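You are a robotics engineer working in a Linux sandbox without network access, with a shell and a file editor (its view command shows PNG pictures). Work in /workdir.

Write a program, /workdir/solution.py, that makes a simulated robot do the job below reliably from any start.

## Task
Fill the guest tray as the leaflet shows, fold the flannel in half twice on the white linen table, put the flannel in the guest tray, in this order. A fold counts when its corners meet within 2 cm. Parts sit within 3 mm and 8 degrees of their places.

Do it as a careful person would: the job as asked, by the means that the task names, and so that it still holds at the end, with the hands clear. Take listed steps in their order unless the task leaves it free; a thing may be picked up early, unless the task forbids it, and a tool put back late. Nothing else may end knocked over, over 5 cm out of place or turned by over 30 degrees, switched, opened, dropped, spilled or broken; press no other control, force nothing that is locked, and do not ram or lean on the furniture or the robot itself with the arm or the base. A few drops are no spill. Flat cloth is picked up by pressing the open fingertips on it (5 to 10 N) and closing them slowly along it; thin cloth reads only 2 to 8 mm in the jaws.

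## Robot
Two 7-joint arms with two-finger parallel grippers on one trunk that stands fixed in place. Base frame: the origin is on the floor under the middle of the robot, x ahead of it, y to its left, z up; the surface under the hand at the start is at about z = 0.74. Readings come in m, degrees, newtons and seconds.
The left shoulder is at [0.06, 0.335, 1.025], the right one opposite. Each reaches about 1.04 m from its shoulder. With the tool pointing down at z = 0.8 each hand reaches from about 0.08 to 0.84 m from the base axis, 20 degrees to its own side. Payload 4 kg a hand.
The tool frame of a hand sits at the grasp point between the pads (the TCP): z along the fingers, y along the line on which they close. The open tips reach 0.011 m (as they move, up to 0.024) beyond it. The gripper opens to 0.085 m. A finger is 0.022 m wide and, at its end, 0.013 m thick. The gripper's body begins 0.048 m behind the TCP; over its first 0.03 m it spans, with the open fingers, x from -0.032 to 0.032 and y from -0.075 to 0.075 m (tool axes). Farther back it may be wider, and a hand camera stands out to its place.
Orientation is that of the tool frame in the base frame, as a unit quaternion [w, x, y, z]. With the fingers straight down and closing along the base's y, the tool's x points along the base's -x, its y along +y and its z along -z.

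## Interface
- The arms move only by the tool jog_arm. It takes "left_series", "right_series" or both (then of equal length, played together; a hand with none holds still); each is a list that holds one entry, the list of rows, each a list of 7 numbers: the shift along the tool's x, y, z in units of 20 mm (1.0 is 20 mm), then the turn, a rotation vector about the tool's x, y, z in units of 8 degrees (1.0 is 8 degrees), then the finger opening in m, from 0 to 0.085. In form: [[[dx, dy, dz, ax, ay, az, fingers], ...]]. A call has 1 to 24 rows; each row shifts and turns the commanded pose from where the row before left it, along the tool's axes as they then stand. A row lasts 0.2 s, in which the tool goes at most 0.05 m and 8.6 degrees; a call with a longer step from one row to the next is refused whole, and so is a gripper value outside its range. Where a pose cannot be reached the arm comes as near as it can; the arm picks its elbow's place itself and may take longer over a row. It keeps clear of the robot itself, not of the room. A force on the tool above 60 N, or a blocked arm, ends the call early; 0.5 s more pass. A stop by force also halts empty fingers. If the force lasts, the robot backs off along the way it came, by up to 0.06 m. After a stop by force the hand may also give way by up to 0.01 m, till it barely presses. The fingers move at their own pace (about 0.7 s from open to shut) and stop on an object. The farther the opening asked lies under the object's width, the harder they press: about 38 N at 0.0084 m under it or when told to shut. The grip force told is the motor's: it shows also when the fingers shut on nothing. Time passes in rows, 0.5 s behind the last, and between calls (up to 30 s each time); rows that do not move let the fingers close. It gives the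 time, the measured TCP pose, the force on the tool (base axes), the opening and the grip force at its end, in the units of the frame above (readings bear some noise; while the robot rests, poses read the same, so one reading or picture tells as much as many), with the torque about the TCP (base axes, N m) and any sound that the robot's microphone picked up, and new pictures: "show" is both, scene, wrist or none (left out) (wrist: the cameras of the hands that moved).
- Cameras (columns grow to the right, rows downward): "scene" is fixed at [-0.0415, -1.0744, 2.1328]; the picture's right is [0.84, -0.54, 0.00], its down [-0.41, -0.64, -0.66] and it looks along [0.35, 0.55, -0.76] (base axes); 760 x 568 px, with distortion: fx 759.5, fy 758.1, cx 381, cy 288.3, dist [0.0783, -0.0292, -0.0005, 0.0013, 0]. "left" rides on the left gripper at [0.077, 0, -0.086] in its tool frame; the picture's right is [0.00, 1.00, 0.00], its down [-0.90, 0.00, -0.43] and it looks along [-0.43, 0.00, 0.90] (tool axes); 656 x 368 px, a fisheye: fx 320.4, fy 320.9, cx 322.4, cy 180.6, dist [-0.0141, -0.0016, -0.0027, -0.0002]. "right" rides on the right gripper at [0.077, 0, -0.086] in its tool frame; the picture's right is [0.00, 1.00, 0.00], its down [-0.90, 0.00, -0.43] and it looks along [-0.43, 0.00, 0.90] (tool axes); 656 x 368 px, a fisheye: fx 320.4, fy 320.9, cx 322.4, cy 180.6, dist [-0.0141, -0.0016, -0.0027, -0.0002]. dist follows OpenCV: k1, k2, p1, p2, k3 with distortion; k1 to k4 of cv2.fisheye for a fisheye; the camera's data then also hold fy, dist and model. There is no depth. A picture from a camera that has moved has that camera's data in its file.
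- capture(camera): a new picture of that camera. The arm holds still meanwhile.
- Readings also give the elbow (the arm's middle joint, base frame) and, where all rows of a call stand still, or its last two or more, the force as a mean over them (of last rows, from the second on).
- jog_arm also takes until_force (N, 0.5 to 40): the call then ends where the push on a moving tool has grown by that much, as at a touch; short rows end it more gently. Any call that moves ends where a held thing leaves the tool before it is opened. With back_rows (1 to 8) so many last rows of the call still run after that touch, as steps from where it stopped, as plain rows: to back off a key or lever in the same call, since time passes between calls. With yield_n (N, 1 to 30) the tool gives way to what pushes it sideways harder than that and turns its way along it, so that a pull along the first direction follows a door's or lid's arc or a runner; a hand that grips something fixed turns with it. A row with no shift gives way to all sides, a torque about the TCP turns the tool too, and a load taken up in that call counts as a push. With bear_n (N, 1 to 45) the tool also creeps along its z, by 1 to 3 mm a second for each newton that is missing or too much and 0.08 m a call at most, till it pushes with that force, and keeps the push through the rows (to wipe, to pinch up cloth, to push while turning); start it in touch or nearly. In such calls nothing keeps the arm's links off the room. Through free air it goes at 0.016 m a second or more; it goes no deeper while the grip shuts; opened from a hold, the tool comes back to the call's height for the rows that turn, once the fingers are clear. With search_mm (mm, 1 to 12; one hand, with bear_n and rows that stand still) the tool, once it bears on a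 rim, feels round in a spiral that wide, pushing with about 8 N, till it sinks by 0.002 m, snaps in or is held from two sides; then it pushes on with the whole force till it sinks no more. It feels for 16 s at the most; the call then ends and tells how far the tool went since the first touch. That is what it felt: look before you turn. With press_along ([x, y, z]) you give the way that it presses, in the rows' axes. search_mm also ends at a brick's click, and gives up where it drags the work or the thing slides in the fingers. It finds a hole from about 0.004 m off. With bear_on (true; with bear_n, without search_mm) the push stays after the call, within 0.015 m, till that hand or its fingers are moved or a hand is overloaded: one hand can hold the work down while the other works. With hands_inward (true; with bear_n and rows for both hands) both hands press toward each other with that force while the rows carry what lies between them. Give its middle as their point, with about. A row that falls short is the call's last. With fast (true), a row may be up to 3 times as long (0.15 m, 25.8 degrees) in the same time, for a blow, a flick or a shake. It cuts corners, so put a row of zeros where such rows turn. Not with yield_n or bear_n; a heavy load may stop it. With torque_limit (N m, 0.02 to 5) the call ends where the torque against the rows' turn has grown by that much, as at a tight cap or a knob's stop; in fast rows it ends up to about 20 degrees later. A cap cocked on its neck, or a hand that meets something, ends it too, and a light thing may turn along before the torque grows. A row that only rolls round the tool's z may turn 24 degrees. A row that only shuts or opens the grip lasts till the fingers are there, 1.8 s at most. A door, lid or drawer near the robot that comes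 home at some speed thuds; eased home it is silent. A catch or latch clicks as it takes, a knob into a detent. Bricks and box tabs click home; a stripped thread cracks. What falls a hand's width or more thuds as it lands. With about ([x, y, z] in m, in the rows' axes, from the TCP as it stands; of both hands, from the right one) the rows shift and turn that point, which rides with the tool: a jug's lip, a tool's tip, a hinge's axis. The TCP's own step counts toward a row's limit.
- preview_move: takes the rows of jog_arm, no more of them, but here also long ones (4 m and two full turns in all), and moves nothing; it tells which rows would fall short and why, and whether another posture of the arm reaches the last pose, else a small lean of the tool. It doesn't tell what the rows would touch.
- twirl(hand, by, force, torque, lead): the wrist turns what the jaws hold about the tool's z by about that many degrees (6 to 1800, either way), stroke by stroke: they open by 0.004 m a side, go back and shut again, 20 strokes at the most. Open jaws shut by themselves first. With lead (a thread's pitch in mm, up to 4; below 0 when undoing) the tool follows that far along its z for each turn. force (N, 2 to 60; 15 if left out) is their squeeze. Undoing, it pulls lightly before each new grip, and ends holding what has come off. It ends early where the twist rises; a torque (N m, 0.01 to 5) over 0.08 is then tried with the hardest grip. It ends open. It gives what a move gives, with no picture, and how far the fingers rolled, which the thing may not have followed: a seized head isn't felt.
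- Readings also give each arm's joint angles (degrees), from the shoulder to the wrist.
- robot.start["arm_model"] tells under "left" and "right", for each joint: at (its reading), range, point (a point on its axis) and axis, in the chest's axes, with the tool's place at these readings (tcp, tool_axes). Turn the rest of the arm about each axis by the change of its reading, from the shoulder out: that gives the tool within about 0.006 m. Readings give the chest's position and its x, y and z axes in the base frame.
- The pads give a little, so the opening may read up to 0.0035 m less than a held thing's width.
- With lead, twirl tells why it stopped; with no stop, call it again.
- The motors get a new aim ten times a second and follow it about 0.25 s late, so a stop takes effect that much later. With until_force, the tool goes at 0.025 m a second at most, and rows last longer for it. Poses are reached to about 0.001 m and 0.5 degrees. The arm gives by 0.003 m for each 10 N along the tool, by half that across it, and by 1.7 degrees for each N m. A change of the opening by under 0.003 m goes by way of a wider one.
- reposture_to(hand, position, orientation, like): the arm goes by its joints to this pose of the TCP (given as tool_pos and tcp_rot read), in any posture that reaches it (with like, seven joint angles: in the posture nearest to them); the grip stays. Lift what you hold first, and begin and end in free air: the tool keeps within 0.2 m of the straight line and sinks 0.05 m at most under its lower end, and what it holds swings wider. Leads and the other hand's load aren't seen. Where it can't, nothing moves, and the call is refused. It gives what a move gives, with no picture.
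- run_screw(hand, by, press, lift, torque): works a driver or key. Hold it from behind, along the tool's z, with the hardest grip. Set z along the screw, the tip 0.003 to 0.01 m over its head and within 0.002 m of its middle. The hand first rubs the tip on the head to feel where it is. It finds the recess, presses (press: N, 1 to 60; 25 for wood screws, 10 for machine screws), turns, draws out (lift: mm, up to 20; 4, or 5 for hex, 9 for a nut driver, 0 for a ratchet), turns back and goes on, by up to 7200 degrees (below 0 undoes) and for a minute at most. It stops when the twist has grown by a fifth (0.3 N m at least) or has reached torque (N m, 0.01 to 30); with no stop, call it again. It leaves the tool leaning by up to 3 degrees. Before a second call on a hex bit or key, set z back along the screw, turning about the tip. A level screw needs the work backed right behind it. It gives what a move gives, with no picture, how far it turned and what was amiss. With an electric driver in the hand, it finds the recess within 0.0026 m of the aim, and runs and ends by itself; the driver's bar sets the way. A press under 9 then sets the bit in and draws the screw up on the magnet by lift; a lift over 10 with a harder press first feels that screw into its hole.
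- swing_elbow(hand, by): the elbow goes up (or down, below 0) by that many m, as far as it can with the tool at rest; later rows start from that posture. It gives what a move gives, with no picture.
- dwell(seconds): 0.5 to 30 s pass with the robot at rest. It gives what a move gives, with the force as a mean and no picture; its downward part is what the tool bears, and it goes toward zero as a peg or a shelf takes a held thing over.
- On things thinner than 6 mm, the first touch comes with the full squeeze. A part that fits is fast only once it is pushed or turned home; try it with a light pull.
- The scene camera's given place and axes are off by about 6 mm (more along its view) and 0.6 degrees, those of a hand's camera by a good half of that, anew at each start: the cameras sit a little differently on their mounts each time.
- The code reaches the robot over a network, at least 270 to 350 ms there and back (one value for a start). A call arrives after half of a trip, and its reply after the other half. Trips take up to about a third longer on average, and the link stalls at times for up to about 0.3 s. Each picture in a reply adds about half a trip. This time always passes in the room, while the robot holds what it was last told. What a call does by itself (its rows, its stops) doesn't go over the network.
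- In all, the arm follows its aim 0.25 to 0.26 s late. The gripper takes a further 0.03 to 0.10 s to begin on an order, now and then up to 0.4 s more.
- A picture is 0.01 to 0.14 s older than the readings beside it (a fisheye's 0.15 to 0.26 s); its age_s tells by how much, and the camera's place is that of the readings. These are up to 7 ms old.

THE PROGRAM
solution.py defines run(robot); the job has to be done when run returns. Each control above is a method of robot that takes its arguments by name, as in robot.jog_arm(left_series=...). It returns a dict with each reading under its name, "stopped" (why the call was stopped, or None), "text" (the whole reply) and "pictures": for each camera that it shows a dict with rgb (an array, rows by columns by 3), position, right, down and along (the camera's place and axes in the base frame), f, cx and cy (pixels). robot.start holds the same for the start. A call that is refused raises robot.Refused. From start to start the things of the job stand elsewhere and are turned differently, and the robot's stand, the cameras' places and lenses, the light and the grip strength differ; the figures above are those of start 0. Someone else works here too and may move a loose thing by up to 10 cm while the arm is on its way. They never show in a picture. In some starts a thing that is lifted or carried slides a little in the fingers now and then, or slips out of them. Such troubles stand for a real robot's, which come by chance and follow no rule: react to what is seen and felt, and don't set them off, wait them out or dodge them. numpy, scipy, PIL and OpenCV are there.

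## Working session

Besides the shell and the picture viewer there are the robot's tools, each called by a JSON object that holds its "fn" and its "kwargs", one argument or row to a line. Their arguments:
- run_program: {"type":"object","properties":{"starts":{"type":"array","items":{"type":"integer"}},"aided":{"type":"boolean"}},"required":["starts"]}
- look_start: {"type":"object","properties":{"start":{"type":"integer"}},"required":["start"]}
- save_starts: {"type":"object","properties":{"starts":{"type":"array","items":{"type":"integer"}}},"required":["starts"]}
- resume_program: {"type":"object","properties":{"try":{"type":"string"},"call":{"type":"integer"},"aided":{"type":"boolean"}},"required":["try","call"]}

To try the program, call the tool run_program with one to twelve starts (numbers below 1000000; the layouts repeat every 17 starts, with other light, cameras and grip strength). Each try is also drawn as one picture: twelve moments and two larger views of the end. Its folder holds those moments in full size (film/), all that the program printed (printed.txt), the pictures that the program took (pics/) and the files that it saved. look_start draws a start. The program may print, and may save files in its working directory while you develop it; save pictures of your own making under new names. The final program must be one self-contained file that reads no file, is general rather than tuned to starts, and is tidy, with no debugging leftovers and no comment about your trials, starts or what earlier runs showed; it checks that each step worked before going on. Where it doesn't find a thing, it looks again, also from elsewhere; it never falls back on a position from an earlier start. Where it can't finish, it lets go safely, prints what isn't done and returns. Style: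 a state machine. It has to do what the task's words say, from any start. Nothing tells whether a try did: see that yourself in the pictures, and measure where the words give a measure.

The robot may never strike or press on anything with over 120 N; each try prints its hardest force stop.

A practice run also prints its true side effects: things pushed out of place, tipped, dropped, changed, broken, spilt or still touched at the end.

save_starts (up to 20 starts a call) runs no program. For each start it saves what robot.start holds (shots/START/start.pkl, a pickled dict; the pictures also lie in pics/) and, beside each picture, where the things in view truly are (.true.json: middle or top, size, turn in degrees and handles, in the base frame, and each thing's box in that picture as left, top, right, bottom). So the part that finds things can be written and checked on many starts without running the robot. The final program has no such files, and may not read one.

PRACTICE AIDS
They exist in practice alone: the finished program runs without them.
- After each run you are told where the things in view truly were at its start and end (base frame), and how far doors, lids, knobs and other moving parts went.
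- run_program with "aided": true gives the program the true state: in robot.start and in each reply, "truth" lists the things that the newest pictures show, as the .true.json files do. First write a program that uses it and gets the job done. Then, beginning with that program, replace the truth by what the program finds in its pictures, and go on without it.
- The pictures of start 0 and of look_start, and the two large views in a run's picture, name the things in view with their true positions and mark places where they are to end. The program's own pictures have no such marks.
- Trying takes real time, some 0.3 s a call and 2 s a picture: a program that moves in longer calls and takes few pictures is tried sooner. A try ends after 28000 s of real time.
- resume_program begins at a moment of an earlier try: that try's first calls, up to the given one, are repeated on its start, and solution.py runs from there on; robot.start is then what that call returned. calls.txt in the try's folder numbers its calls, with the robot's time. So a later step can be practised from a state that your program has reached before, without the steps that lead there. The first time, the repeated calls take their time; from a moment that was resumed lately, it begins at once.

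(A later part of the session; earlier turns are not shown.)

```bash
cd /workdir; wc -l dev/p[1-9]_*.py; cat dev/p9_flannel.py
```

```text
   234 dev/p1_geometry.py
   314 dev/p2_plan.py
   138 dev/p3_view.py
   207 dev/p4_fit.py
   107 dev/p5_cloth.py
   169 dev/p6_scene.py
   133 dev/p7_motion.py
   267 dev/p8_job.py
   382 dev/p9_flannel.py
  1951 total


# Ways for one hand with the flannel: the fingertips' distance from where the way is counted, their height
# and the opening.  They count from the strip's end that stays, and from the middle of the tray's compartment.
ONTO_END = ((-0.205, 0.032, 0), (-0.188, 0.061, 0), (-0.16, 0.08, 0), (-0.133, 0.086, 0),
            (-0.104, 0.082, 0), (-0.074, 0.064, 0), (-0.058, 0.041, 0), (-0.052, 0.022, 0))
OFF_END = ((-0.048, 0.022, 0.02), (-0.04, 0.022, 0.04), (-0.032, 0.022, 0.06), (-0.022, 0.022, 0.085),
           (0.05, 0.026, 0.085), (0.05, 0.07, 0.085))
OVER_WALL = ((-0.19, 0.026, 0), (-0.17, 0.042, 0), (-0.14, 0.054, 0), (-0.08, 0.054, 0))
INTO_TRAY = ((-0.04, 0.046, 0), (0.0, 0.039, 0), (0.046, 0.034, 0),
             (0.046, 0.034, 0.035), (0.056, 0.034, 0.05), (0.072, 0.05, 0.06), (0.072, 0.11, 0.06))
RUN_UP = 0.162                # the crease lies this far from the compartment's middle when it is taken up
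HANGING = 0.36                # from this height of the fingertips the flannel hangs free
CAUGHT = 0.0012               # shut fingers that stand wider than this have flannel between them
# The second fold shifts the strip's layers against each other.  To share that out, the first fold lays its hem
# SHEAR away from the tray and OVERLAP beyond the other hem, and the second lays its end SKEW nearer to the robot.
SHEAR, OVERLAP, SKEW = 0.011, -0.002, 0.002


class Folding(Looking):
    """The steps that spread the flannel, fold it and put it into the tray."""

    quad, folds, spreads, holders, hanging, stowed = None, 0, 0, (), False, False

    def look_across(self, target):
        """A view from each side of the target, as far as the hands get there."""
        goals = {}
        for hand, side in SIDE.items():
            options = {(turn, slant): gaze(target - 0.03 * heading((turn - 90) * side), (turn - 90) * side, 0.4, slant)
                       for turn in (0, 15, 30, 45) for slant in (20, 30, 40, 50)}
            best = options[min(options, key=lambda key: strain(hand, options[key]) + sum(key) / 40)]
            goals[hand] = best if np.isfinite(strain(hand, best)) else PARK[hand]
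        return self.look_from(goals)

    def see_flannel(self):
        """Looks at the flannel, again if it lay off the middle of the pictures, and all over if it is gone."""
        scene, height = self.scene, LAYER * (2 if self.folds else 1)
        for _ in range(4):
            if scene.flannel is not None:
                target = on_table(scene.flannel.mean(0))
                views = self.look_down(target, 0.28) if self.folds == 2 else self.look_across(target)
                if scene.find_flannel(views, height + TRAY_FLOOR * scene.over_tray(target)):
                    if np.linalg.norm(scene.flannel.mean(0) - target[:2]) < (0.025 if self.folds == 2 else 0.05):
                        return
                    continue
            if not any(scene.find_flannel(self.overlook(outlooks), height) for outlooks in OVERVIEW):
                break
        raise Setback("the flannel is not in sight")

    def assess(self):
        """Picks the step that the flannel's shape and place call for."""
        self.see_flannel()
        self.quad = Quad(self.scene.flannel)
        if self.quad.shows(0):
            self.folds = 0
            return State.FOLD_ONCE
        if not self.quad.shows(self.folds):
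            return State.UNFOLD if self.folds else State.SPREAD
        if self.folds == 1:
            return State.FOLD_AGAIN
        if self.scene.in_compartment(self.scene.flannel):
            self.stowed = True
            return State.INSPECT
        return State.STOW if self.lined_up() else State.SLIDE

    # Taking and carrying a hem -----------------------------------------------

    def press_on(self, hand, first):
        """Lowers the fingertips onto the flannel, as in the pose `first`, and tells by how much they stand over that."""
        self.arms.touch(hand, first.raised(TABLE - 0.02 - first((0, 0, tip_reach(0.0)))[2]), 2.5)
        return self.arms.tool(hand).p[2] - first.p[2]

    def rub(self, hand, way, force, **options):
        """Goes along a way with the fingertips pressed on the flannel."""
        height, tool = self.press_on(hand, way[0][0]), self.arms.tool(hand)
        self.arms.move({hand: [(tool, way[0][1])] + [(pose.raised(height), opening) for pose, opening in way]},
                       bear_n=force, press_along=(-tool.R[2]).tolist(), **options)

    def approach(self, ways):
        """Brings the hands over the starts of their ways."""
        for idle in SIDE.keys() - ways.keys():
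            self.park(idle)
        opening = max(way[0][1] for way in ways.values())
        self.arms.travel({hand: way[0][0].raised(0.07) for hand, way in ways.items()}, opening=opening)
        self.arms.move({hand: [way[0][0].raised(0.04)] for hand, way in ways.items()})

    def pinch(self, ways, force):
        """Presses each hand's open fingertips on the flannel and closes them slowly along its way."""
        self.approach(ways)
        self.holders = tuple(ways)
        for hand, way in ways.items():
            self.rub(hand, way, force, still=3)
            if self.arms.gap(hand) < CAUGHT:
                raise Setback("the fingers did not catch the flannel")

    def plan_hem(self, corners, pinch):
        """The price, the hands' ways and the azimuth into the flannel for taking a hem by its corners."""
        across, clutter = unit(corners["left"] - corners["right"]), self.scene.clutter()
        ahead = -leftward(across)
        spots = {hand: hem_spot(self.scene.flannel, corner, -SIDE[hand] * across, ahead, pinch.bite) for hand, corner in corners.items()}
        width, price, ways = np.linalg.norm(spots["left"] - spots["right"]), 0.0, {}
        for hand, spot in spots.items():
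            stance = hem_stance(hand, spot + (pinch.bite - pinch.opening / 2) * ahead, 0.0, azimuth(ahead), width, clutter, [0])
            ways[hand] = pinching(pinch, spot, azimuth(ahead), -90 * SIDE[hand], stance.tilt)
            price += stance.price
        return price, ways, azimuth(ahead)

    def fingertips(self, hand):
        return self.arms.tool(hand)((0, 0, tip_reach(0.0)))

    def held_hem(self):
        """The middle and the width of what is held."""
        first, last = (self.fingertips(self.holders[index])[:2] for index in (0, -1))
        return (first + last) / 2, np.linalg.norm(first - last)

    def carry_hem(self, way, width, inward=0.0, **options):
        """Moves the held hem along waypoints: its middle, its height and perhaps the opening."""
        clutter, across = self.scene.clutter(), heading(inward + 90)[:2] * width / 2
        self.arms.move({hand: [(hem_stance(hand, middle + SIDE[hand] * across, height, inward, width or np.inf, clutter).tool,
                                *(opening or [0.0])) for middle, height, *opening in way]
                        for hand in self.holders}, **options)

    def drop_hem(self, middle, width, inward=0.0):
        """Lets the hem spring out flat: the leading fingers open, then the trailing ones follow them, rising."""
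        way = [(0.4 * opening, 0.016, opening) for opening in (0.01, 0.02, 0.04, 0.06)] + [(0.06, 0.03, 0.06), (0.06, 0.07, 0.06)]
        self.carry_hem([(middle + on * heading(inward)[:2], *rest) for on, *rest in way], width, inward, step=0.01)

    def free_hands(self):
        """Opens the hands and lifts them; if the flannel hangs from them, it is first brought back onto the table."""
        arms = self.arms
        self.holders = tuple(hand for hand in self.holders if arms.gap(hand) > CAUGHT and not arms.opening[hand])
        for hand in set(SIDE) - set(self.holders):
            self.withdraw(hand)
        if self.hanging and self.holders:
            try:
                self.draw_over_edge()
            except Setback:
                shift = on_table((self.scene.edge + 0.3, 0), 0.1) - self.fingertips(self.holders[0])
                arms.follow({hand: [arms.tool(hand).shifted(shift * [1, 0, 1])] for hand in self.holders})
        for hand in self.holders:
            self.withdraw(hand)
        self.holders, self.hanging = (), False

    # Spreading ---------------------------------------------------------------

    def work_site(self):
        """The y at which to spread the flannel: beside the tray, where the hands get to most easily."""
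        scene, clutter, width = self.scene, self.scene.clutter(), FLANNEL - 2 * HEM_INSET
        tray = scene.tray(TRAY_BODY)
        beside = tray[tray[:, 0] < scene.edge + 0.38, 1]

        def price(y):
            start = np.array([scene.edge + 0.25, y - np.sign(y) * FLANNEL / 2])
            return (sum(hem_stance(hand, (scene.edge + x, y + side * width / 2), 0.015, 0, width, clutter).price
                        for hand, side in SIDE.items() for x in (0.05, 0.2, 0.34))
                    + 2 * self.plan_fold(start, start + [0, np.sign(y) * FLANNEL])[0])

        return min((limit + side * (FLANNEL / 2 + gap) for limit, side in ((beside.max(), 1), (beside.min(), -1))
                    for gap in (0.05, 0.07, 0.09, 0.11)), key=price)

    def lift_hem(self, inward):
        middle, width = self.held_hem()
        self.folds = 0
        self.carry_hem([(middle, 0.03), (middle - [0.02, 0], 0.1)], width, inward, step=0.02)
        self.hanging = True

    def draw_over_edge(self):
        """Hangs the flannel in front of the table, stretches its hem if both hands hold it, and draws it over the edge."""
        arms, edge = self.arms, self.scene.edge
        middle, width = self.held_hem()
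        high, low = np.array([edge + 0.03, middle[1]]), np.array([edge - 0.035, self.work_site()])
        self.scene.flannel = np.array([low + [0.2, 0]])
        rising = max(0.22, self.fingertips(self.holders[0])[2] - TABLE)
        self.carry_hem([((middle + high) / 2, rising), (high, HANGING), (low + [0.03, 0], HANGING), (low, 0.3)], width, step=0.03)
        if width:
            wide = FLANNEL - 2 * HEM_INSET + 0.006
            arms.follow({hand: [arms.tool(hand).shifted((0, side * (wide - width) / 2, 0))] for hand, side in SIDE.items()},
                        step=0.003, until_force=2)
            if min(map(arms.gap, SIDE)) < CAUGHT:
                raise Setback("the hem has left the fingers")
            width = self.held_hem()[1] - 0.006
        end = low + [0.335 if width else 0.39, 0]
        self.carry_hem([(low, 0.065), (low + [0.055, 0], 0.034), (low + [0.2, 0], 0.024), (end, 0.016)], width, step=0.025)
        self.hanging = False
        self.drop_hem(end, width)

    def spread(self):
        """Lays the flannel out flat, by the side that looks most like a hem."""
        doubled = self.spreads and cv2.contourArea(self.scene.flannel.astype(np.float32)) < 0.75 * FLANNEL ** 2
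        pinch = PLEAT if doubled else FIRM
        price, ways, inward = self.plan_hem(nearest_hem(self.scene.flannel), pinch)
        if not np.isfinite(price):
            return State.UNFOLD
        self.pinch(ways, pinch.force)
        self.lift_hem(inward)
        self.draw_over_edge()
        self.spreads += 1
        return State.ASSESS

    def unfold(self):
        """Takes the top layer near its far corner with one hand, so that the flannel falls open, and lays it out."""
        far = sorted(self.quad.corners[2:], key=lambda corner: -abs(corner[1] - self.scene.tray.p[1]))
        pinch = PLEATS[self.setbacks[State.UNFOLD] % len(PLEATS)]
        spot = within(self.scene.flannel, far[0] + 0.04 * unit(far[1] - far[0]), 0.015 + pinch.opening / 2 + FINGER)
        stances = {hand: hem_stance(hand, spot, 0.0, 0, np.inf, self.scene.clutter(), [0]) for hand in SIDE}
        hand = min(SIDE, key=lambda hand: stances[hand].price + stances[hand].tilt / 10)
        edge = spot - [pinch.bite - pinch.opening / 2, 0]
        self.pinch({hand: pinching(pinch, edge, 0, -90 * SIDE[hand], stances[hand].tilt)}, pinch.force)
        self.lift_hem(0)
        self.draw_over_edge()
        self.spreads = 1
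        return State.ASSESS

    # Folding -----------------------------------------------------------------

    def fold_once(self):
        """Lays the near hem onto the far one."""
        near_left, near_right, far_right, far_left = self.quad.corners
        price, ways, _ = self.plan_hem({"left": near_left, "right": near_right}, HEM)
        if not np.isfinite(price) or abs(self.quad.centre[1] - self.work_site()) > 0.06 or abs(self.quad.yaw) > 15:
            return State.SPREAD
        self.pinch(ways, HEM.force)
        ahead = leftward(far_right - far_left)
        outward = leftward(ahead) * np.sign(self.quad.centre[1] - self.scene.tray.p[1])
        near, far = (near_left + near_right) / 2, (far_left + far_right) / 2 + SHEAR * outward + OVERLAP * ahead
        width, inward = self.held_hem()[1], azimuth(ahead)
        self.carry_hem([(near + share * (far - near), height) for share, height in
                        ((0.12, 0.036), (0.28, 0.076), (0.52, 0.096), (0.76, 0.08), (0.91, 0.046))], width, inward, step=0.02)
        self.carry_hem([(far, 0.016)], width, inward, step=0.01)
        self.folds = 1
        self.drop_hem(far, width, inward)
        return State.ASSESS

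    def strip_ends(self):
        """The middles of the outline's side next to the tray and of the opposite one."""
        corners = self.quad.corners
        return sorted((corners[[0, 3]].mean(0), corners[[1, 2]].mean(0)), key=lambda end: abs(end[1] - self.scene.tray.p[1]))

    def plan_fold(self, start, end):
        """The price, hand and ways for laying the strip's end at `start` onto that at `end`."""
        clutter, towards, options = self.scene.clutter(), azimuth(end - start), []
        for hand, tilt in product(SIDE, (0, 15)):
            ways = [pinching(END, start, towards, away(towards), tilt)]
            ways += [drawing(way, end - [SKEW, 0], towards, away(towards), tilt) for way in (ONTO_END, OFF_END)]
            options.append((tilt / 15 + way_price(hand, ways[0], clutter) + way_price(hand, ways[2], clutter), hand, ways))
        return min(options, key=first_of)

    def fold_again(self):
        """Lays the strip's end that is next to the tray onto its other end."""
        start, end = self.strip_ends()
        _, hand, (pinch, over, off) = self.plan_fold(start, end)
        self.pinch({hand: pinch}, END.force)
        self.arms.move({hand: over}, step=0.02)
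        self.scene.flannel, self.folds = np.array([end + (start - end) / 4]), 2
        self.arms.move({hand: off}, step=0.01)
        return State.ASSESS

    # Putting it into the tray ------------------------------------------------

    def across_tray(self):
        """The azimuth that leads from the flannel's side square into the tray."""
        return self.scene.tray.yaw - 90 * np.sign(self.scene.tray.inverse()(on_table(self.quad.centre))[1])

    def lined_up(self):
        """Whether the folded flannel lies so that a straight tow takes it into the compartment."""
        crease, ends = self.strip_ends()
        way = self.scene.tray(COMPARTMENT)[:2] - crease
        return (abs(np.linalg.norm(way) - RUN_UP) < 0.012 and abs(wrap(azimuth(way) - azimuth(crease - ends))) < 7
                and abs(wrap(azimuth(way) - self.across_tray())) < 20)

    def plan_stow(self, crease, towards):
        """The price, hand and ways for taking the flannel by its crease, which faces `towards`, and towing it in."""
        middle, clutter, options = self.scene.tray(COMPARTMENT)[:2], self.scene.clutter(), []
        entry = azimuth(middle - crease)
        for hand, tilt in product(SIDE, (0, 10)):
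            pinch = pinching(BACK, crease, towards + 180, away(towards + 180), tilt)
            over = [(pose.raised(FLANNEL / 4 * heading(tilt)[1]), 0.0) for pose, _ in drawing(OVER_WALL, middle, entry, away(entry), tilt, 0)]
            price = (tilt / 10 + SIDE[hand] * heading(entry)[1] / 4 + way_price(hand, pinch, clutter)
                     + max(strain(hand, pose) for pose, _ in over))
            for lean in (0, -10, -20, -30):
                into = drawing(INTO_TRAY, middle, entry, away(entry), tilt, lean)
                options.append((price - lean / 20 + way_price(hand, into, clutter), hand, (pinch, over, into)))
        return min(options, key=first_of)

    def berth(self):
        """Where the folded flannel's middle is to be slid, and the azimuth that its crease is to face."""
        scene, (crease, ends) = self.scene, self.strip_ends()
        middle, length = scene.tray(COMPARTMENT)[:2], np.linalg.norm(crease - ends)
        if scene.in_compartment([self.quad.centre]):
            return middle, azimuth(crease - ends) + wrap(scene.tray.yaw - azimuth(crease - ends), 90)

        def place(turn):
            return middle - (RUN_UP + length / 2) * heading(self.across_tray() + turn)[:2], self.across_tray() + turn

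        def price(turn):
            centre, towards = place(turn)
            return (abs(turn) / 5 + max(0.0, scene.edge + 0.115 - centre[0]) / 0.005
                    + self.plan_stow(centre + length / 2 * heading(towards)[:2], towards)[0])

        return place(min(range(-15, 16, 5), key=price))

    def slide(self):
        """Presses on the folded flannel and slides it in front of the compartment or, once in there, to its middle."""
        self.see_tray()
        (crease, ends), clutter, goal = self.strip_ends(), self.scene.clutter(), self.berth()
        ways = {(hand, tilt): [(leaning(xy, 0.0, towards, 0, away(goal[1]), tilt), 0.06)
                               for xy, towards in ((self.quad.centre, azimuth(crease - ends)), goal)]
                for hand, tilt in product(SIDE, (0, 10, 20))}
        hand, tilt = min(ways, key=lambda key: key[1] / 10 + way_price(key[0], ways[key], clutter))
        self.approach({hand: ways[hand, tilt]})
        self.rub(hand, ways[hand, tilt], 4, step=0.01, still=2)
        self.scene.flannel = np.array([goal[0]])
        self.arms.move({hand: [self.arms.tool(hand).raised(0.06)]})
        return State.ASSESS

    def stow(self):
        """Takes the folded flannel by its crease and tows it over the tray's wall into the compartment."""
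        arms, (crease, ends) = self.arms, self.strip_ends()
        _, hand, (pinch, over, into) = self.plan_stow(crease, azimuth(crease - ends))
        self.pinch({hand: pinch}, BACK.force)
        if not arms.follow({hand: over}, step=0.012, until_force=2):
            arms.move({hand: [arms.tool(hand).raised(0.025), over[-1][0].raised(0.025)]}, step=0.012)
        self.scene.flannel = np.array([self.scene.tray(COMPARTMENT)[:2]])
        arms.move({hand: into}, step=0.012)
        return State.ASSESS


# The states from which a stage of the job is taken up anew after a setback, and how often states may come round.
RESUMES = {State.SURVEY: State.SURVEY, State.SEARCH: State.SEARCH, State.INSPECT: State.SEARCH, State.ASSESS: State.ASSESS}
LIMITS = {State.SURVEY: 3, State.SEARCH: 14, State.CHOOSE: 40, State.ASSESS: 32, State.LET_GO: 24}


class Job(Filling, Folding):
    """The state machine: each state is a method that gives the next state or raises a Setback."""

    resume = State.SURVEY

    def __init__(self, robot):
        super().__init__(robot)
        self.visits, self.setbacks = Counter(), Counter()

    def run(self, state=State.SURVEY):
        while state is not State.DONE:
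            self.visits[state] += 1
            self.resume = RESUMES.get(state, self.resume)
            if self.visits[state] > LIMITS.get(state, np.inf):
                state = State.FINISH
            try:
                state = getattr(self, state.name.lower())()
            except Setback as setback:
                print(f"{state.name}: {setback}")
                self.setbacks[state] += 1
                state = {State.PLACE: State.PUT_BACK, State.FINISH: State.DONE}.get(state, State.LET_GO)

    def inspect(self):
        """Looks whether the parts that were put into the tray are still in their places."""
        scene = self.scene
        views = self.look_round(scene.tray((0.09, 0.0, 0.03)))
        scene.check_tray(views)
        for part in scene.parts.values():
            if scene.seated(part) and not scene.covered(part) and not scene.check_part(views, part):
                part.pose = None
        if scene.waiting():
            return State.CHOOSE if all(part.pose for part in scene.waiting()) else State.SEARCH
        return State.FINISH if self.stowed else State.ASSESS

    def let_go(self):
        self.free_hands()
        return self.resume

    def finish(self):
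        """Tells what is not done and takes the hands clear."""
        undone = [f"the {part.name} is not in its place" for part in self.scene.waiting()]
        undone += ["the flannel is not folded twice"] * (self.folds < 2) + ["the flannel is not in the tray"] * (not self.stowed)
        print("Not done: " + "; ".join(undone) if undone else "The job is done.")
        for hand in SIDE:
            self.park(hand)
        return State.DONE


def run(robot):
    Job(robot).run()
```

```bash
cd /workdir; cat dev/p8_job.py; cat dev/p7_motion.py
```

```text
# ---------------------------------------------------------------------------
# The job
# ---------------------------------------------------------------------------

State = Enum("State", "SURVEY SEARCH CHOOSE PICK PLACE INSPECT ASSESS SPREAD UNFOLD FOLD_ONCE FOLD_AGAIN SLIDE STOW "
                      "PUT_BACK LET_GO FINISH DONE")

# Where both hands look first (place, facing, slant), and where the right one looks for parts.
OVERVIEW = [{"right": ((0.62, -0.16), 90, 0), "left": ((0.62, 0.26), -90, 0)},
            {"right": ((0.62, -0.42), 90, -5), "left": ((0.56, 0.15), 0, 0)}]
LOOKOUTS = [((0.62, -0.16), 90, 0), ((0.62, -0.42), 90, -5), ((0.78, -0.35), 0, 15),
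            ((0.5, -0.52), -80, 0), ((0.52, -0.42), 0, -15), ((0.58, -0.12), 10, -5)]
RIM_ROUNDING = 0.0035         # a part that rests on the rim of its seat has sunk by less than this
SQUEEZE = 0.009               # the fingers are told to close this much more than a part is wide
SLIP = 0.035                  # a part may have slid down in the fingers by this much


class Looking:
    """Finds things and keeps the scene up to date."""

    def __init__(self, robot):
        self.arms, self.scene = Arms(robot), Scene()

    def look_from(self, goals):
        self.arms.travel(goals, opening=WIDE, look=True)
        return [self.arms.view(hand) for hand in goals]

    def overlook(self, outlooks):
        return self.look_from({hand: gaze(on_table(xy), facing, 0.44, slant)
                               for hand, (xy, facing, slant) in outlooks.items()})

    def park(self, hand):
        if np.linalg.norm(self.arms.tool(hand).p - PARK[hand].p) > 0.02:
            self.arms.travel({hand: PARK[hand]})

    def withdraw(self, hand):
        """Opens a hand that is down among the things and takes it straight up."""
        arms = self.arms
        if arms.tool(hand).p[2] < CRUISE:
            arms.follow({hand: [arms.tool(hand).raised(0.004)]})
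            arms.grip(hand, arms.gap(hand) + 0.02)
            arms.follow({hand: [arms.tool(hand).raised(0.12)]})

    def look_down(self, target, distance):
        """A view from as straight over the target as either hand gets."""
        def price(option):
            hand, turn, slant = option
            return strain(hand, pose(*option)) + abs(turn) / 200 + slant / 10 - SIDE[hand] * target[1]

        def pose(hand, turn, slant):
            return gaze(target, azimuth(target - shoulder(hand)) + turn, distance, slant)

        best = min(product(SIDE, range(-60, 61, 30), (0, 10, 20, 30)), key=price)
        self.park(OTHER[best[0]])
        return self.look_from({best[0]: pose(*best)})

    def see_tray(self):
        """Makes sure of the tray's place."""
        scene = self.scene
        views = self.look_down(scene.tray.p, 0.36)
        try:
            scene.check_tray(views)
        except Setback:
            scene.find_tray(views + self.overlook(OVERVIEW[0]))
            scene.check_tray(self.look_down(scene.tray.p, 0.36))

    def look_round(self, target, hand=None):
        """Close views of the target from three sides, as far as the hand gets there."""
        hand = hand or ("left" if target[1] > 0.1 else "right")
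        radial, views = azimuth(target - shoulder(hand)), []
        self.park(OTHER[hand])
        for turn, slant in ((-70, -20), (0, 20), (70, -20)):
            options = {gaze(target, radial + (turn + t) * SIDE[hand], 0.28, s): abs(t) / 100 + abs(s - slant) / 30
                       for t in range(-40, 41, 20) for s in range(-20, 41, 10)}
            best = min(options, key=lambda tool: strain(hand, tool) + cramp(hand, tool) + options[tool])
            if np.isfinite(strain(hand, best)):
                views += self.look_from({hand: best})
        return views

    def look_over(self, hand):
        """Views all over the hand's side of the table."""
        self.park(OTHER[hand])
        return [view for (x, y), facing, slant in LOOKOUTS
                for view in self.overlook({hand: ((x, -SIDE[hand] * y), -SIDE[hand] * facing, slant)})]

    def survey(self):
        """Finds the table's edge, the tray and the flannel, and calibrates the cameras on the tray."""
        scene = self.scene = Scene()
        self.arms.cameras = {hand: Camera() for hand in SIDE}
        views = [view for outlooks in OVERVIEW for view in self.overlook(outlooks)]
        scene.find_tray(views)
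        for hand in SIDE:
            views += self.look_round(scene.tray((0.02, 0.0, 0.02)), hand)
        views += self.overlook({"right": LOOKOUTS[4]})
        scene.edge = find_table_edge(views)
        for camera in self.arms.cameras.values():
            match = fit([view for view in views if view.camera is camera], TRAY_EDGES, scene.tray,
                        TURNING + RISING / 20, (20, 14, 8, 5, 3, 2, 2), calibrate=True)
            if match.share < 0.75 or scene.edge is None:
                raise Setback("the pictures of the tray do not agree")
        scene.move_tray(match.pose)
        scene.find_flannel(views[:4])
        return State.SEARCH

    def search(self):
        """Finds all the parts that are not in their places."""
        scene = self.scene
        self.see_tray()
        views, waiting = self.look_over("right"), scene.waiting()
        for part in waiting:
            if not (part.pose and scene.check_part(views, part)):
                scene.find_standing(views, part)
        for part in waiting:
            if not (part.pose or self.track_down(views, part) or self.track_down(self.look_over("left"), part)):
                raise Setback(f"the {part.name} is not in sight")
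        return State.CHOOSE if len(waiting) == len(scene.parts) else State.INSPECT

    def track_down(self, views, part):
        """Takes a close look wherever the part seems to be in the views and at its seat; tells whether it was found."""
        guesses = self.scene.sightings(views, part, self.scene.region())[:3] + self.scene.seats(part)[:1]
        return any(self.examine(part, guess(part.middle)) for guess in guesses)

    def examine(self, part, place):
        """Looks for the part close to a place, in any pose, and tells whether it is there."""
        poses = self.scene.sightings(self.look_round(place), part, place[:2] + [[-0.07], [0.07]])
        part.pose = poses[0] if poses else None
        return bool(poses)


class Filling(Looking):
    """The steps that bring the parts to their seats."""

    part = carry = hold = source = None

    def plan(self, part, aside=False):
        """The next carry for a part: to its seat, or to a stop if it has fallen, is hard to get there or is to go aside."""
        scene, source, clutter = self.scene, part.pose, self.scene.clutter(part)
        hands = SIDE if scene.over_tray(source.p) or source.p[1] > scene.tray.p[1] else ["right"]
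        if source.lean > 35:
            return (plan_turn(hands, part, source.lean if source.lean < 110 else 90, scene.stops(part), clutter)
                    or plan_turn(hands, part, 0, scene.stops(part), clutter))
        direct = None if aside or source.lean > 5 else plan_carry(hands, part, source, scene.seats(part), clutter)
        if direct and direct.price < 3:
            return direct
        for stop in scene.stops(part):
            goals = [Pose(stop, rot("z", scene.tray.yaw + yaw)) for yaw in ((90, -90) if part.oblong else (0,))]
            first = plan_carry(hands, part, source, goals, clutter)
            second = first and direct and plan_carry(SIDE, part, first.goal, scene.seats(part), clutter)
            if first and not direct or second and max(first.price, second.price) + 1 < direct.price:
                return first
        return direct

    def choose(self):
        """Plans a carry for the next part or, if the hand can't get at it, for one that is in the way."""
        part = self.scene.next_part()
        if part is None:
            return State.INSPECT
        for self.part in [part] + self.scene.neighbours(part):
            self.carry = self.plan(self.part, aside=self.part is not part)
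            if self.carry:
                return State.PICK
        raise Setback(f"there is no way to take the {part.name}")

    def pick(self):
        """Looks at the part once more, takes it and lifts it."""
        arms, part, carry = self.arms, self.part, self.carry
        hand, planned = carry.hand, part.pose
        self.park(OTHER[hand])
        if not self.scene.check_part(self.look_from({hand: aloft(carry.pick, part, planned)}), part):
            part.pose = None
            raise Setback(f"the {part.name} is not where it was")
        if np.linalg.norm(part.pose.p - planned.p) > 0.006 or part.pose.angle_to(planned) > 5:
            return State.CHOOSE
        self.hold, self.source = carry.pick.inverse() * planned, part.pose
        tool, part.pose = self.tool_for(self.source), None
        arms.move({hand: [(aloft(tool, part, self.source), carry.width + PICK_PLAY)]})
        if arms.touch(hand, tool):
            raise Setback(f"the fingers met something on the way to the {part.name}")
        arms.move({hand: [tool]})
        arms.grip(hand, max(0.0, carry.width - SQUEEZE))
        if not self.holding():
            raise Setback(f"the fingers did not close on the {part.name}")
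        arms.move({hand: [aloft(tool, part, self.source)]})
        return State.PLACE

    def tool_for(self, pose):
        """The tool's pose that gives the held part this pose."""
        return pose * self.hold.inverse()

    def holding(self):
        return max(0.001, self.carry.width - 0.007) < self.arms.gap(self.carry.hand) < self.carry.width + 0.004

    def place(self):
        """Carries the part to its goal, puts it there and looks whether it stays."""
        arms, scene, part, carry = self.arms, self.scene, self.part, self.carry
        hand, goal = carry.hand, scene.tray.inverse() * carry.goal
        final = np.linalg.norm(goal.p - part.seat) < 0.01
        arms.travel({hand: aloft(carry.place, part, carry.goal)}, look=True)
        if not self.holding():
            raise Setback(f"the {part.name} has left the fingers")
        view = arms.view(hand)
        scene.check_tray([view], [(view.tool * self.hold)(cloud) for cloud in part.bodies])
        goal = scene.tray * goal
        if final and not part.drop:
            trusted = self.insert(goal)
        else:
            trusted = True
            self.set_down(goal, part.drop * final)
        self.release(goal)
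        view = arms.view(hand)
        part.pose = goal
        scene.check_tray([view])
        if trusted and scene.check_part([view], part) and (scene.seated(part) or not final):
            return State.CHOOSE
        return State.CHOOSE if self.examine(part, goal(part.middle)) else State.SEARCH

    def lower(self, tool):
        """Lowers the held part towards the tool pose and tells whether it met something just short of that."""
        if self.arms.touch(self.carry.hand, tool.raised(SLIP)):
            raise Setback(f"something is in the way of the {self.part.name}")
        return self.arms.touch(self.carry.hand, tool, step=0.005)

    def set_down(self, pose, drop=0.0):
        """Lowers the held part till it stands at `pose`, or hangs `drop` over it."""
        tool = self.tool_for(pose)
        if not self.lower(tool.raised(0.01)):
            self.arms.touch(self.carry.hand, tool.raised(drop or -0.003), step=0.003)

    def insert(self, seat):
        """Sets the held part into its seat and tells whether it was felt to sink in.

        Where it lands on the rim, the torque tells which way to shift.
        """
        arms, hand, depth, tool = self.arms, self.carry.hand, self.part.depth, self.tool_for(seat)
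        rim, shift = tool.p[2] + depth, np.zeros(3)
        if self.lower(tool.raised(depth + 0.008)):
            rim = arms.tool(hand).p[2]
        for _ in range(3):
            tool = tool.raised(rim + 0.007 - tool.p[2])
            arms.move({hand: [tool, tool.shifted(shift)]}, still=1)
            tool, idle = tool.shifted(shift), arms.wrench(hand)
            arms.bear(hand, 7, depth + 0.007)
            now = arms.tool(hand)
            if now.p[2] < rim - RIM_ROUNDING:
                return True
            force, torque = arms.wrench(hand) - idle
            torque -= np.cross((now * self.hold).p - now.p, force)
            rim, shift = max(rim, now.p[2]), 0.0015 * unit(np.cross(torque, UP))
        return False

    def release(self, pose):
        """Lets go of the part, which stands at `pose`, and looks down at it."""
        arms, hand = self.arms, self.carry.hand
        tool = arms.tool(hand)
        arms.move({hand: [tool.raised(0.002), (tool.raised(0.002), self.carry.width + PLACE_PLAY)]}, still=2)
        arms.move({hand: [tool.raised(0.04), aloft(tool, self.part, pose)]}, step=0.02)
        arms.grip(hand, WIDE, look=True)

    def put_back(self):
        """Returns the part, if it is still held, to where it was taken from."""
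        if self.holding():
            self.arms.travel({self.carry.hand: aloft(self.tool_for(self.source), self.part, self.source)})
            self.set_down(self.source)
            self.release(self.source)
        return State.LET_GO


# ---------------------------------------------------------------------------
# Moving
# ---------------------------------------------------------------------------

PARK = {hand: Pose((0.42, 0.5 * side, 1.02), pointing(0)) for hand, side in SIDE.items()}


class Arms:
    """The robot's controls, in terms of poses."""

    def __init__(self, robot):
        self.robot, self.reply = robot, robot.start
        self.cameras = {hand: Camera() for hand in SIDE}
        self.opening = {hand: min(WIDE, self.gap(hand)) for hand in SIDE}

    def tool(self, hand):
        w, x, y, z = self.reply[f"{hand}_tcp_rot"]
        return Pose(self.reply[f"{hand}_tool_pos"], Rotation.from_quat([x, y, z, w]).as_matrix())

    def gap(self, hand):
        return self.reply[f"{hand}_finger_gap"]

    def joints(self, hand):
        return self.reply[f"{hand}_joint angles"]

    def view(self, hand):
        return View(self.reply["pictures"][hand], self.cameras[hand], self.tool(hand), self.gap(hand))

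    def wrench(self, hand):
        return np.array([self.reply[f"{hand}_contact_force"], self.reply[f"{hand}_wrist_torque"]])

    def call(self, control, **arguments):
        try:
            self.reply = getattr(self.robot, control)(**arguments)
        except self.robot.Refused as refusal:
            raise Setback(f"{control} was refused: {refusal}") from None

    def follow(self, ways, step=0.04, still=0, look=False, **options):
        """Moves the hands together through their waypoints and tells whether they got to the end.

        A waypoint is a pose, or a pose and the opening to have on the way to it.
        """
        poses = {hand: self.tool(hand) for hand in ways}
        rows = {hand: [] for hand in ways}
        for points in zip(*ways.values()):
            legs = {}
            for hand, point in zip(ways, points):
                goal, opening = point if isinstance(point, tuple) else (point, self.opening[hand])
                legs[hand] = (goal.p - poses[hand].p, Rotation.from_matrix(poses[hand].R.T @ goal.R).as_rotvec())
                self.opening[hand] = min(WIDE, opening)
            count = max(1, *(int(np.ceil(max(np.linalg.norm(shift) / step, np.linalg.norm(turn) / np.radians(8))))
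                             for shift, turn in legs.values()))
            for (hand, (shift, turn)), _ in product(legs.items(), range(count)):
                local = np.r_[poses[hand].R.T @ shift, turn] / count
                poses[hand] = poses[hand] * nudge(local)
                rows[hand].append(([*(local[:3] / 0.02), *(np.degrees(local[3:]) / 8), self.opening[hand]], poses[hand]))
        for hand in ways:
            rows[hand] += [([0] * 6 + [self.opening[hand]], poses[hand])] * max(still, 3 * look)
        total = len(rows[hand])
        calls = np.array_split(np.arange(total), -(-total // 24))
        for call in calls:
            series = {f"{hand}_series": [[[float(v) for v in rows[hand][i][0]] for i in call]] for hand in ways}
            if look and call is calls[-1]:
                series["show"] = "wrist"
            aims = {hand: rows[hand][call[-1]][1] for hand in ways}
            self.call("jog_arm", **series, **options)
            astray = any(np.linalg.norm(self.tool(hand).p - aim.p) > 0.012 or self.tool(hand).angle_to(aim) > 4
                         for hand, aim in aims.items())
            if self.reply["stopped"] or (astray and "bear_n" not in options):
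                return False
        return True

    def move(self, ways, **options):
        if not self.follow(ways, **options):
            raise Setback(self.reply["stopped"] or "an arm fell short")

    def touch(self, hand, goal, force=3.0, step=0.01):
        """Moves slowly towards `goal` and tells whether something was met on the way."""
        return not self.follow({hand: [goal]}, step=step, until_force=force)

    def grip(self, hand, opening, still=2, look=False):
        self.follow({hand: [(self.tool(hand), opening)]}, still=still, look=look)

    def bear(self, hand, force, way):
        """Lowers the hand, by `way` or so, till it bears down with `force`."""
        tool = self.tool(hand)
        self.move({hand: [tool]}, still=3 + int(way / 0.003), bear_n=force, press_along=(-tool.R[2]).tolist())

    def way_to(self, hand, goal, floor=0.0):
        """Waypoints to `goal` that keep the TCP at the height `floor` or above on the way."""
        start = self.tool(hand)
        high = [pose.raised(max(0.0, floor - pose.p[2])) for pose in (start, goal)]
        q = self.joints(hand)
        way = sweep(hand, *high, wrist_roll=q[6] + q[4] * np.cos(np.radians(q[5])))
        return high[:1] * bool(floor > start.p[2]) + way + [goal] * bool(floor > goal.p[2])

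    def travel(self, goals, floor=CRUISE + 0.035, opening=None, look=False):
        """Takes the hands to their goals through free air, mending an arm's posture if need be."""
        ways = {hand: self.way_to(hand, goal, floor) for hand, goal in goals.items()}
        length = max(map(len, ways.values()))
        ways = {hand: [(pose, self.opening[hand] if opening is None else opening)
                       for pose in way + way[-1:] * (length - len(way))] for hand, way in ways.items()}
        arrived = self.follow(ways, look=look)
        if self.reply["stopped"]:
            raise Setback(self.reply["stopped"])
        if any([self.mend_posture(hand, goal, floor, arrived) for hand, goal in goals.items()]) or not arrived:
            self.follow({hand: [goal] for hand, goal in goals.items()}, still=2)
            self.move({hand: [goal] for hand, goal in goals.items()}, look=look)

    def poised(self, hand):
        """Whether the elbow is up and no joint is wound near to its end."""
        return bool(np.all(np.abs(self.joints(hand)) < (110, 180, 65, 180, 125, 180, 165)))

    def mend_posture(self, hand, goal, floor, arrived):
        """Raises a drooping elbow and unwinds a twisted arm; tells whether the arm was moved."""
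        if arrived and self.poised(hand):
            return False
        self.call("swing_elbow", hand=hand, by=0.4)
        self.grip(hand, self.opening[hand], still=3)
        if self.poised(hand) and (arrived or self.follow({hand: self.way_to(hand, goal, floor)})):
            return True
        high = goal.raised(max(0.0, floor + 0.05 - goal.p[2]))
        self.follow({hand: [self.tool(hand).raised(max(0.0, floor + 0.05 - self.tool(hand).p[2]))]})
        x, y, z, w = Rotation.from_matrix(high.R).as_quat()
        try:
            self.call("reposture_to", hand=hand, position=high.p.tolist(), orientation=[w, x, y, z],
                      like=posture(hand, high)[0].tolist())
        except Setback:
            if not arrived:
                raise
        return True
```

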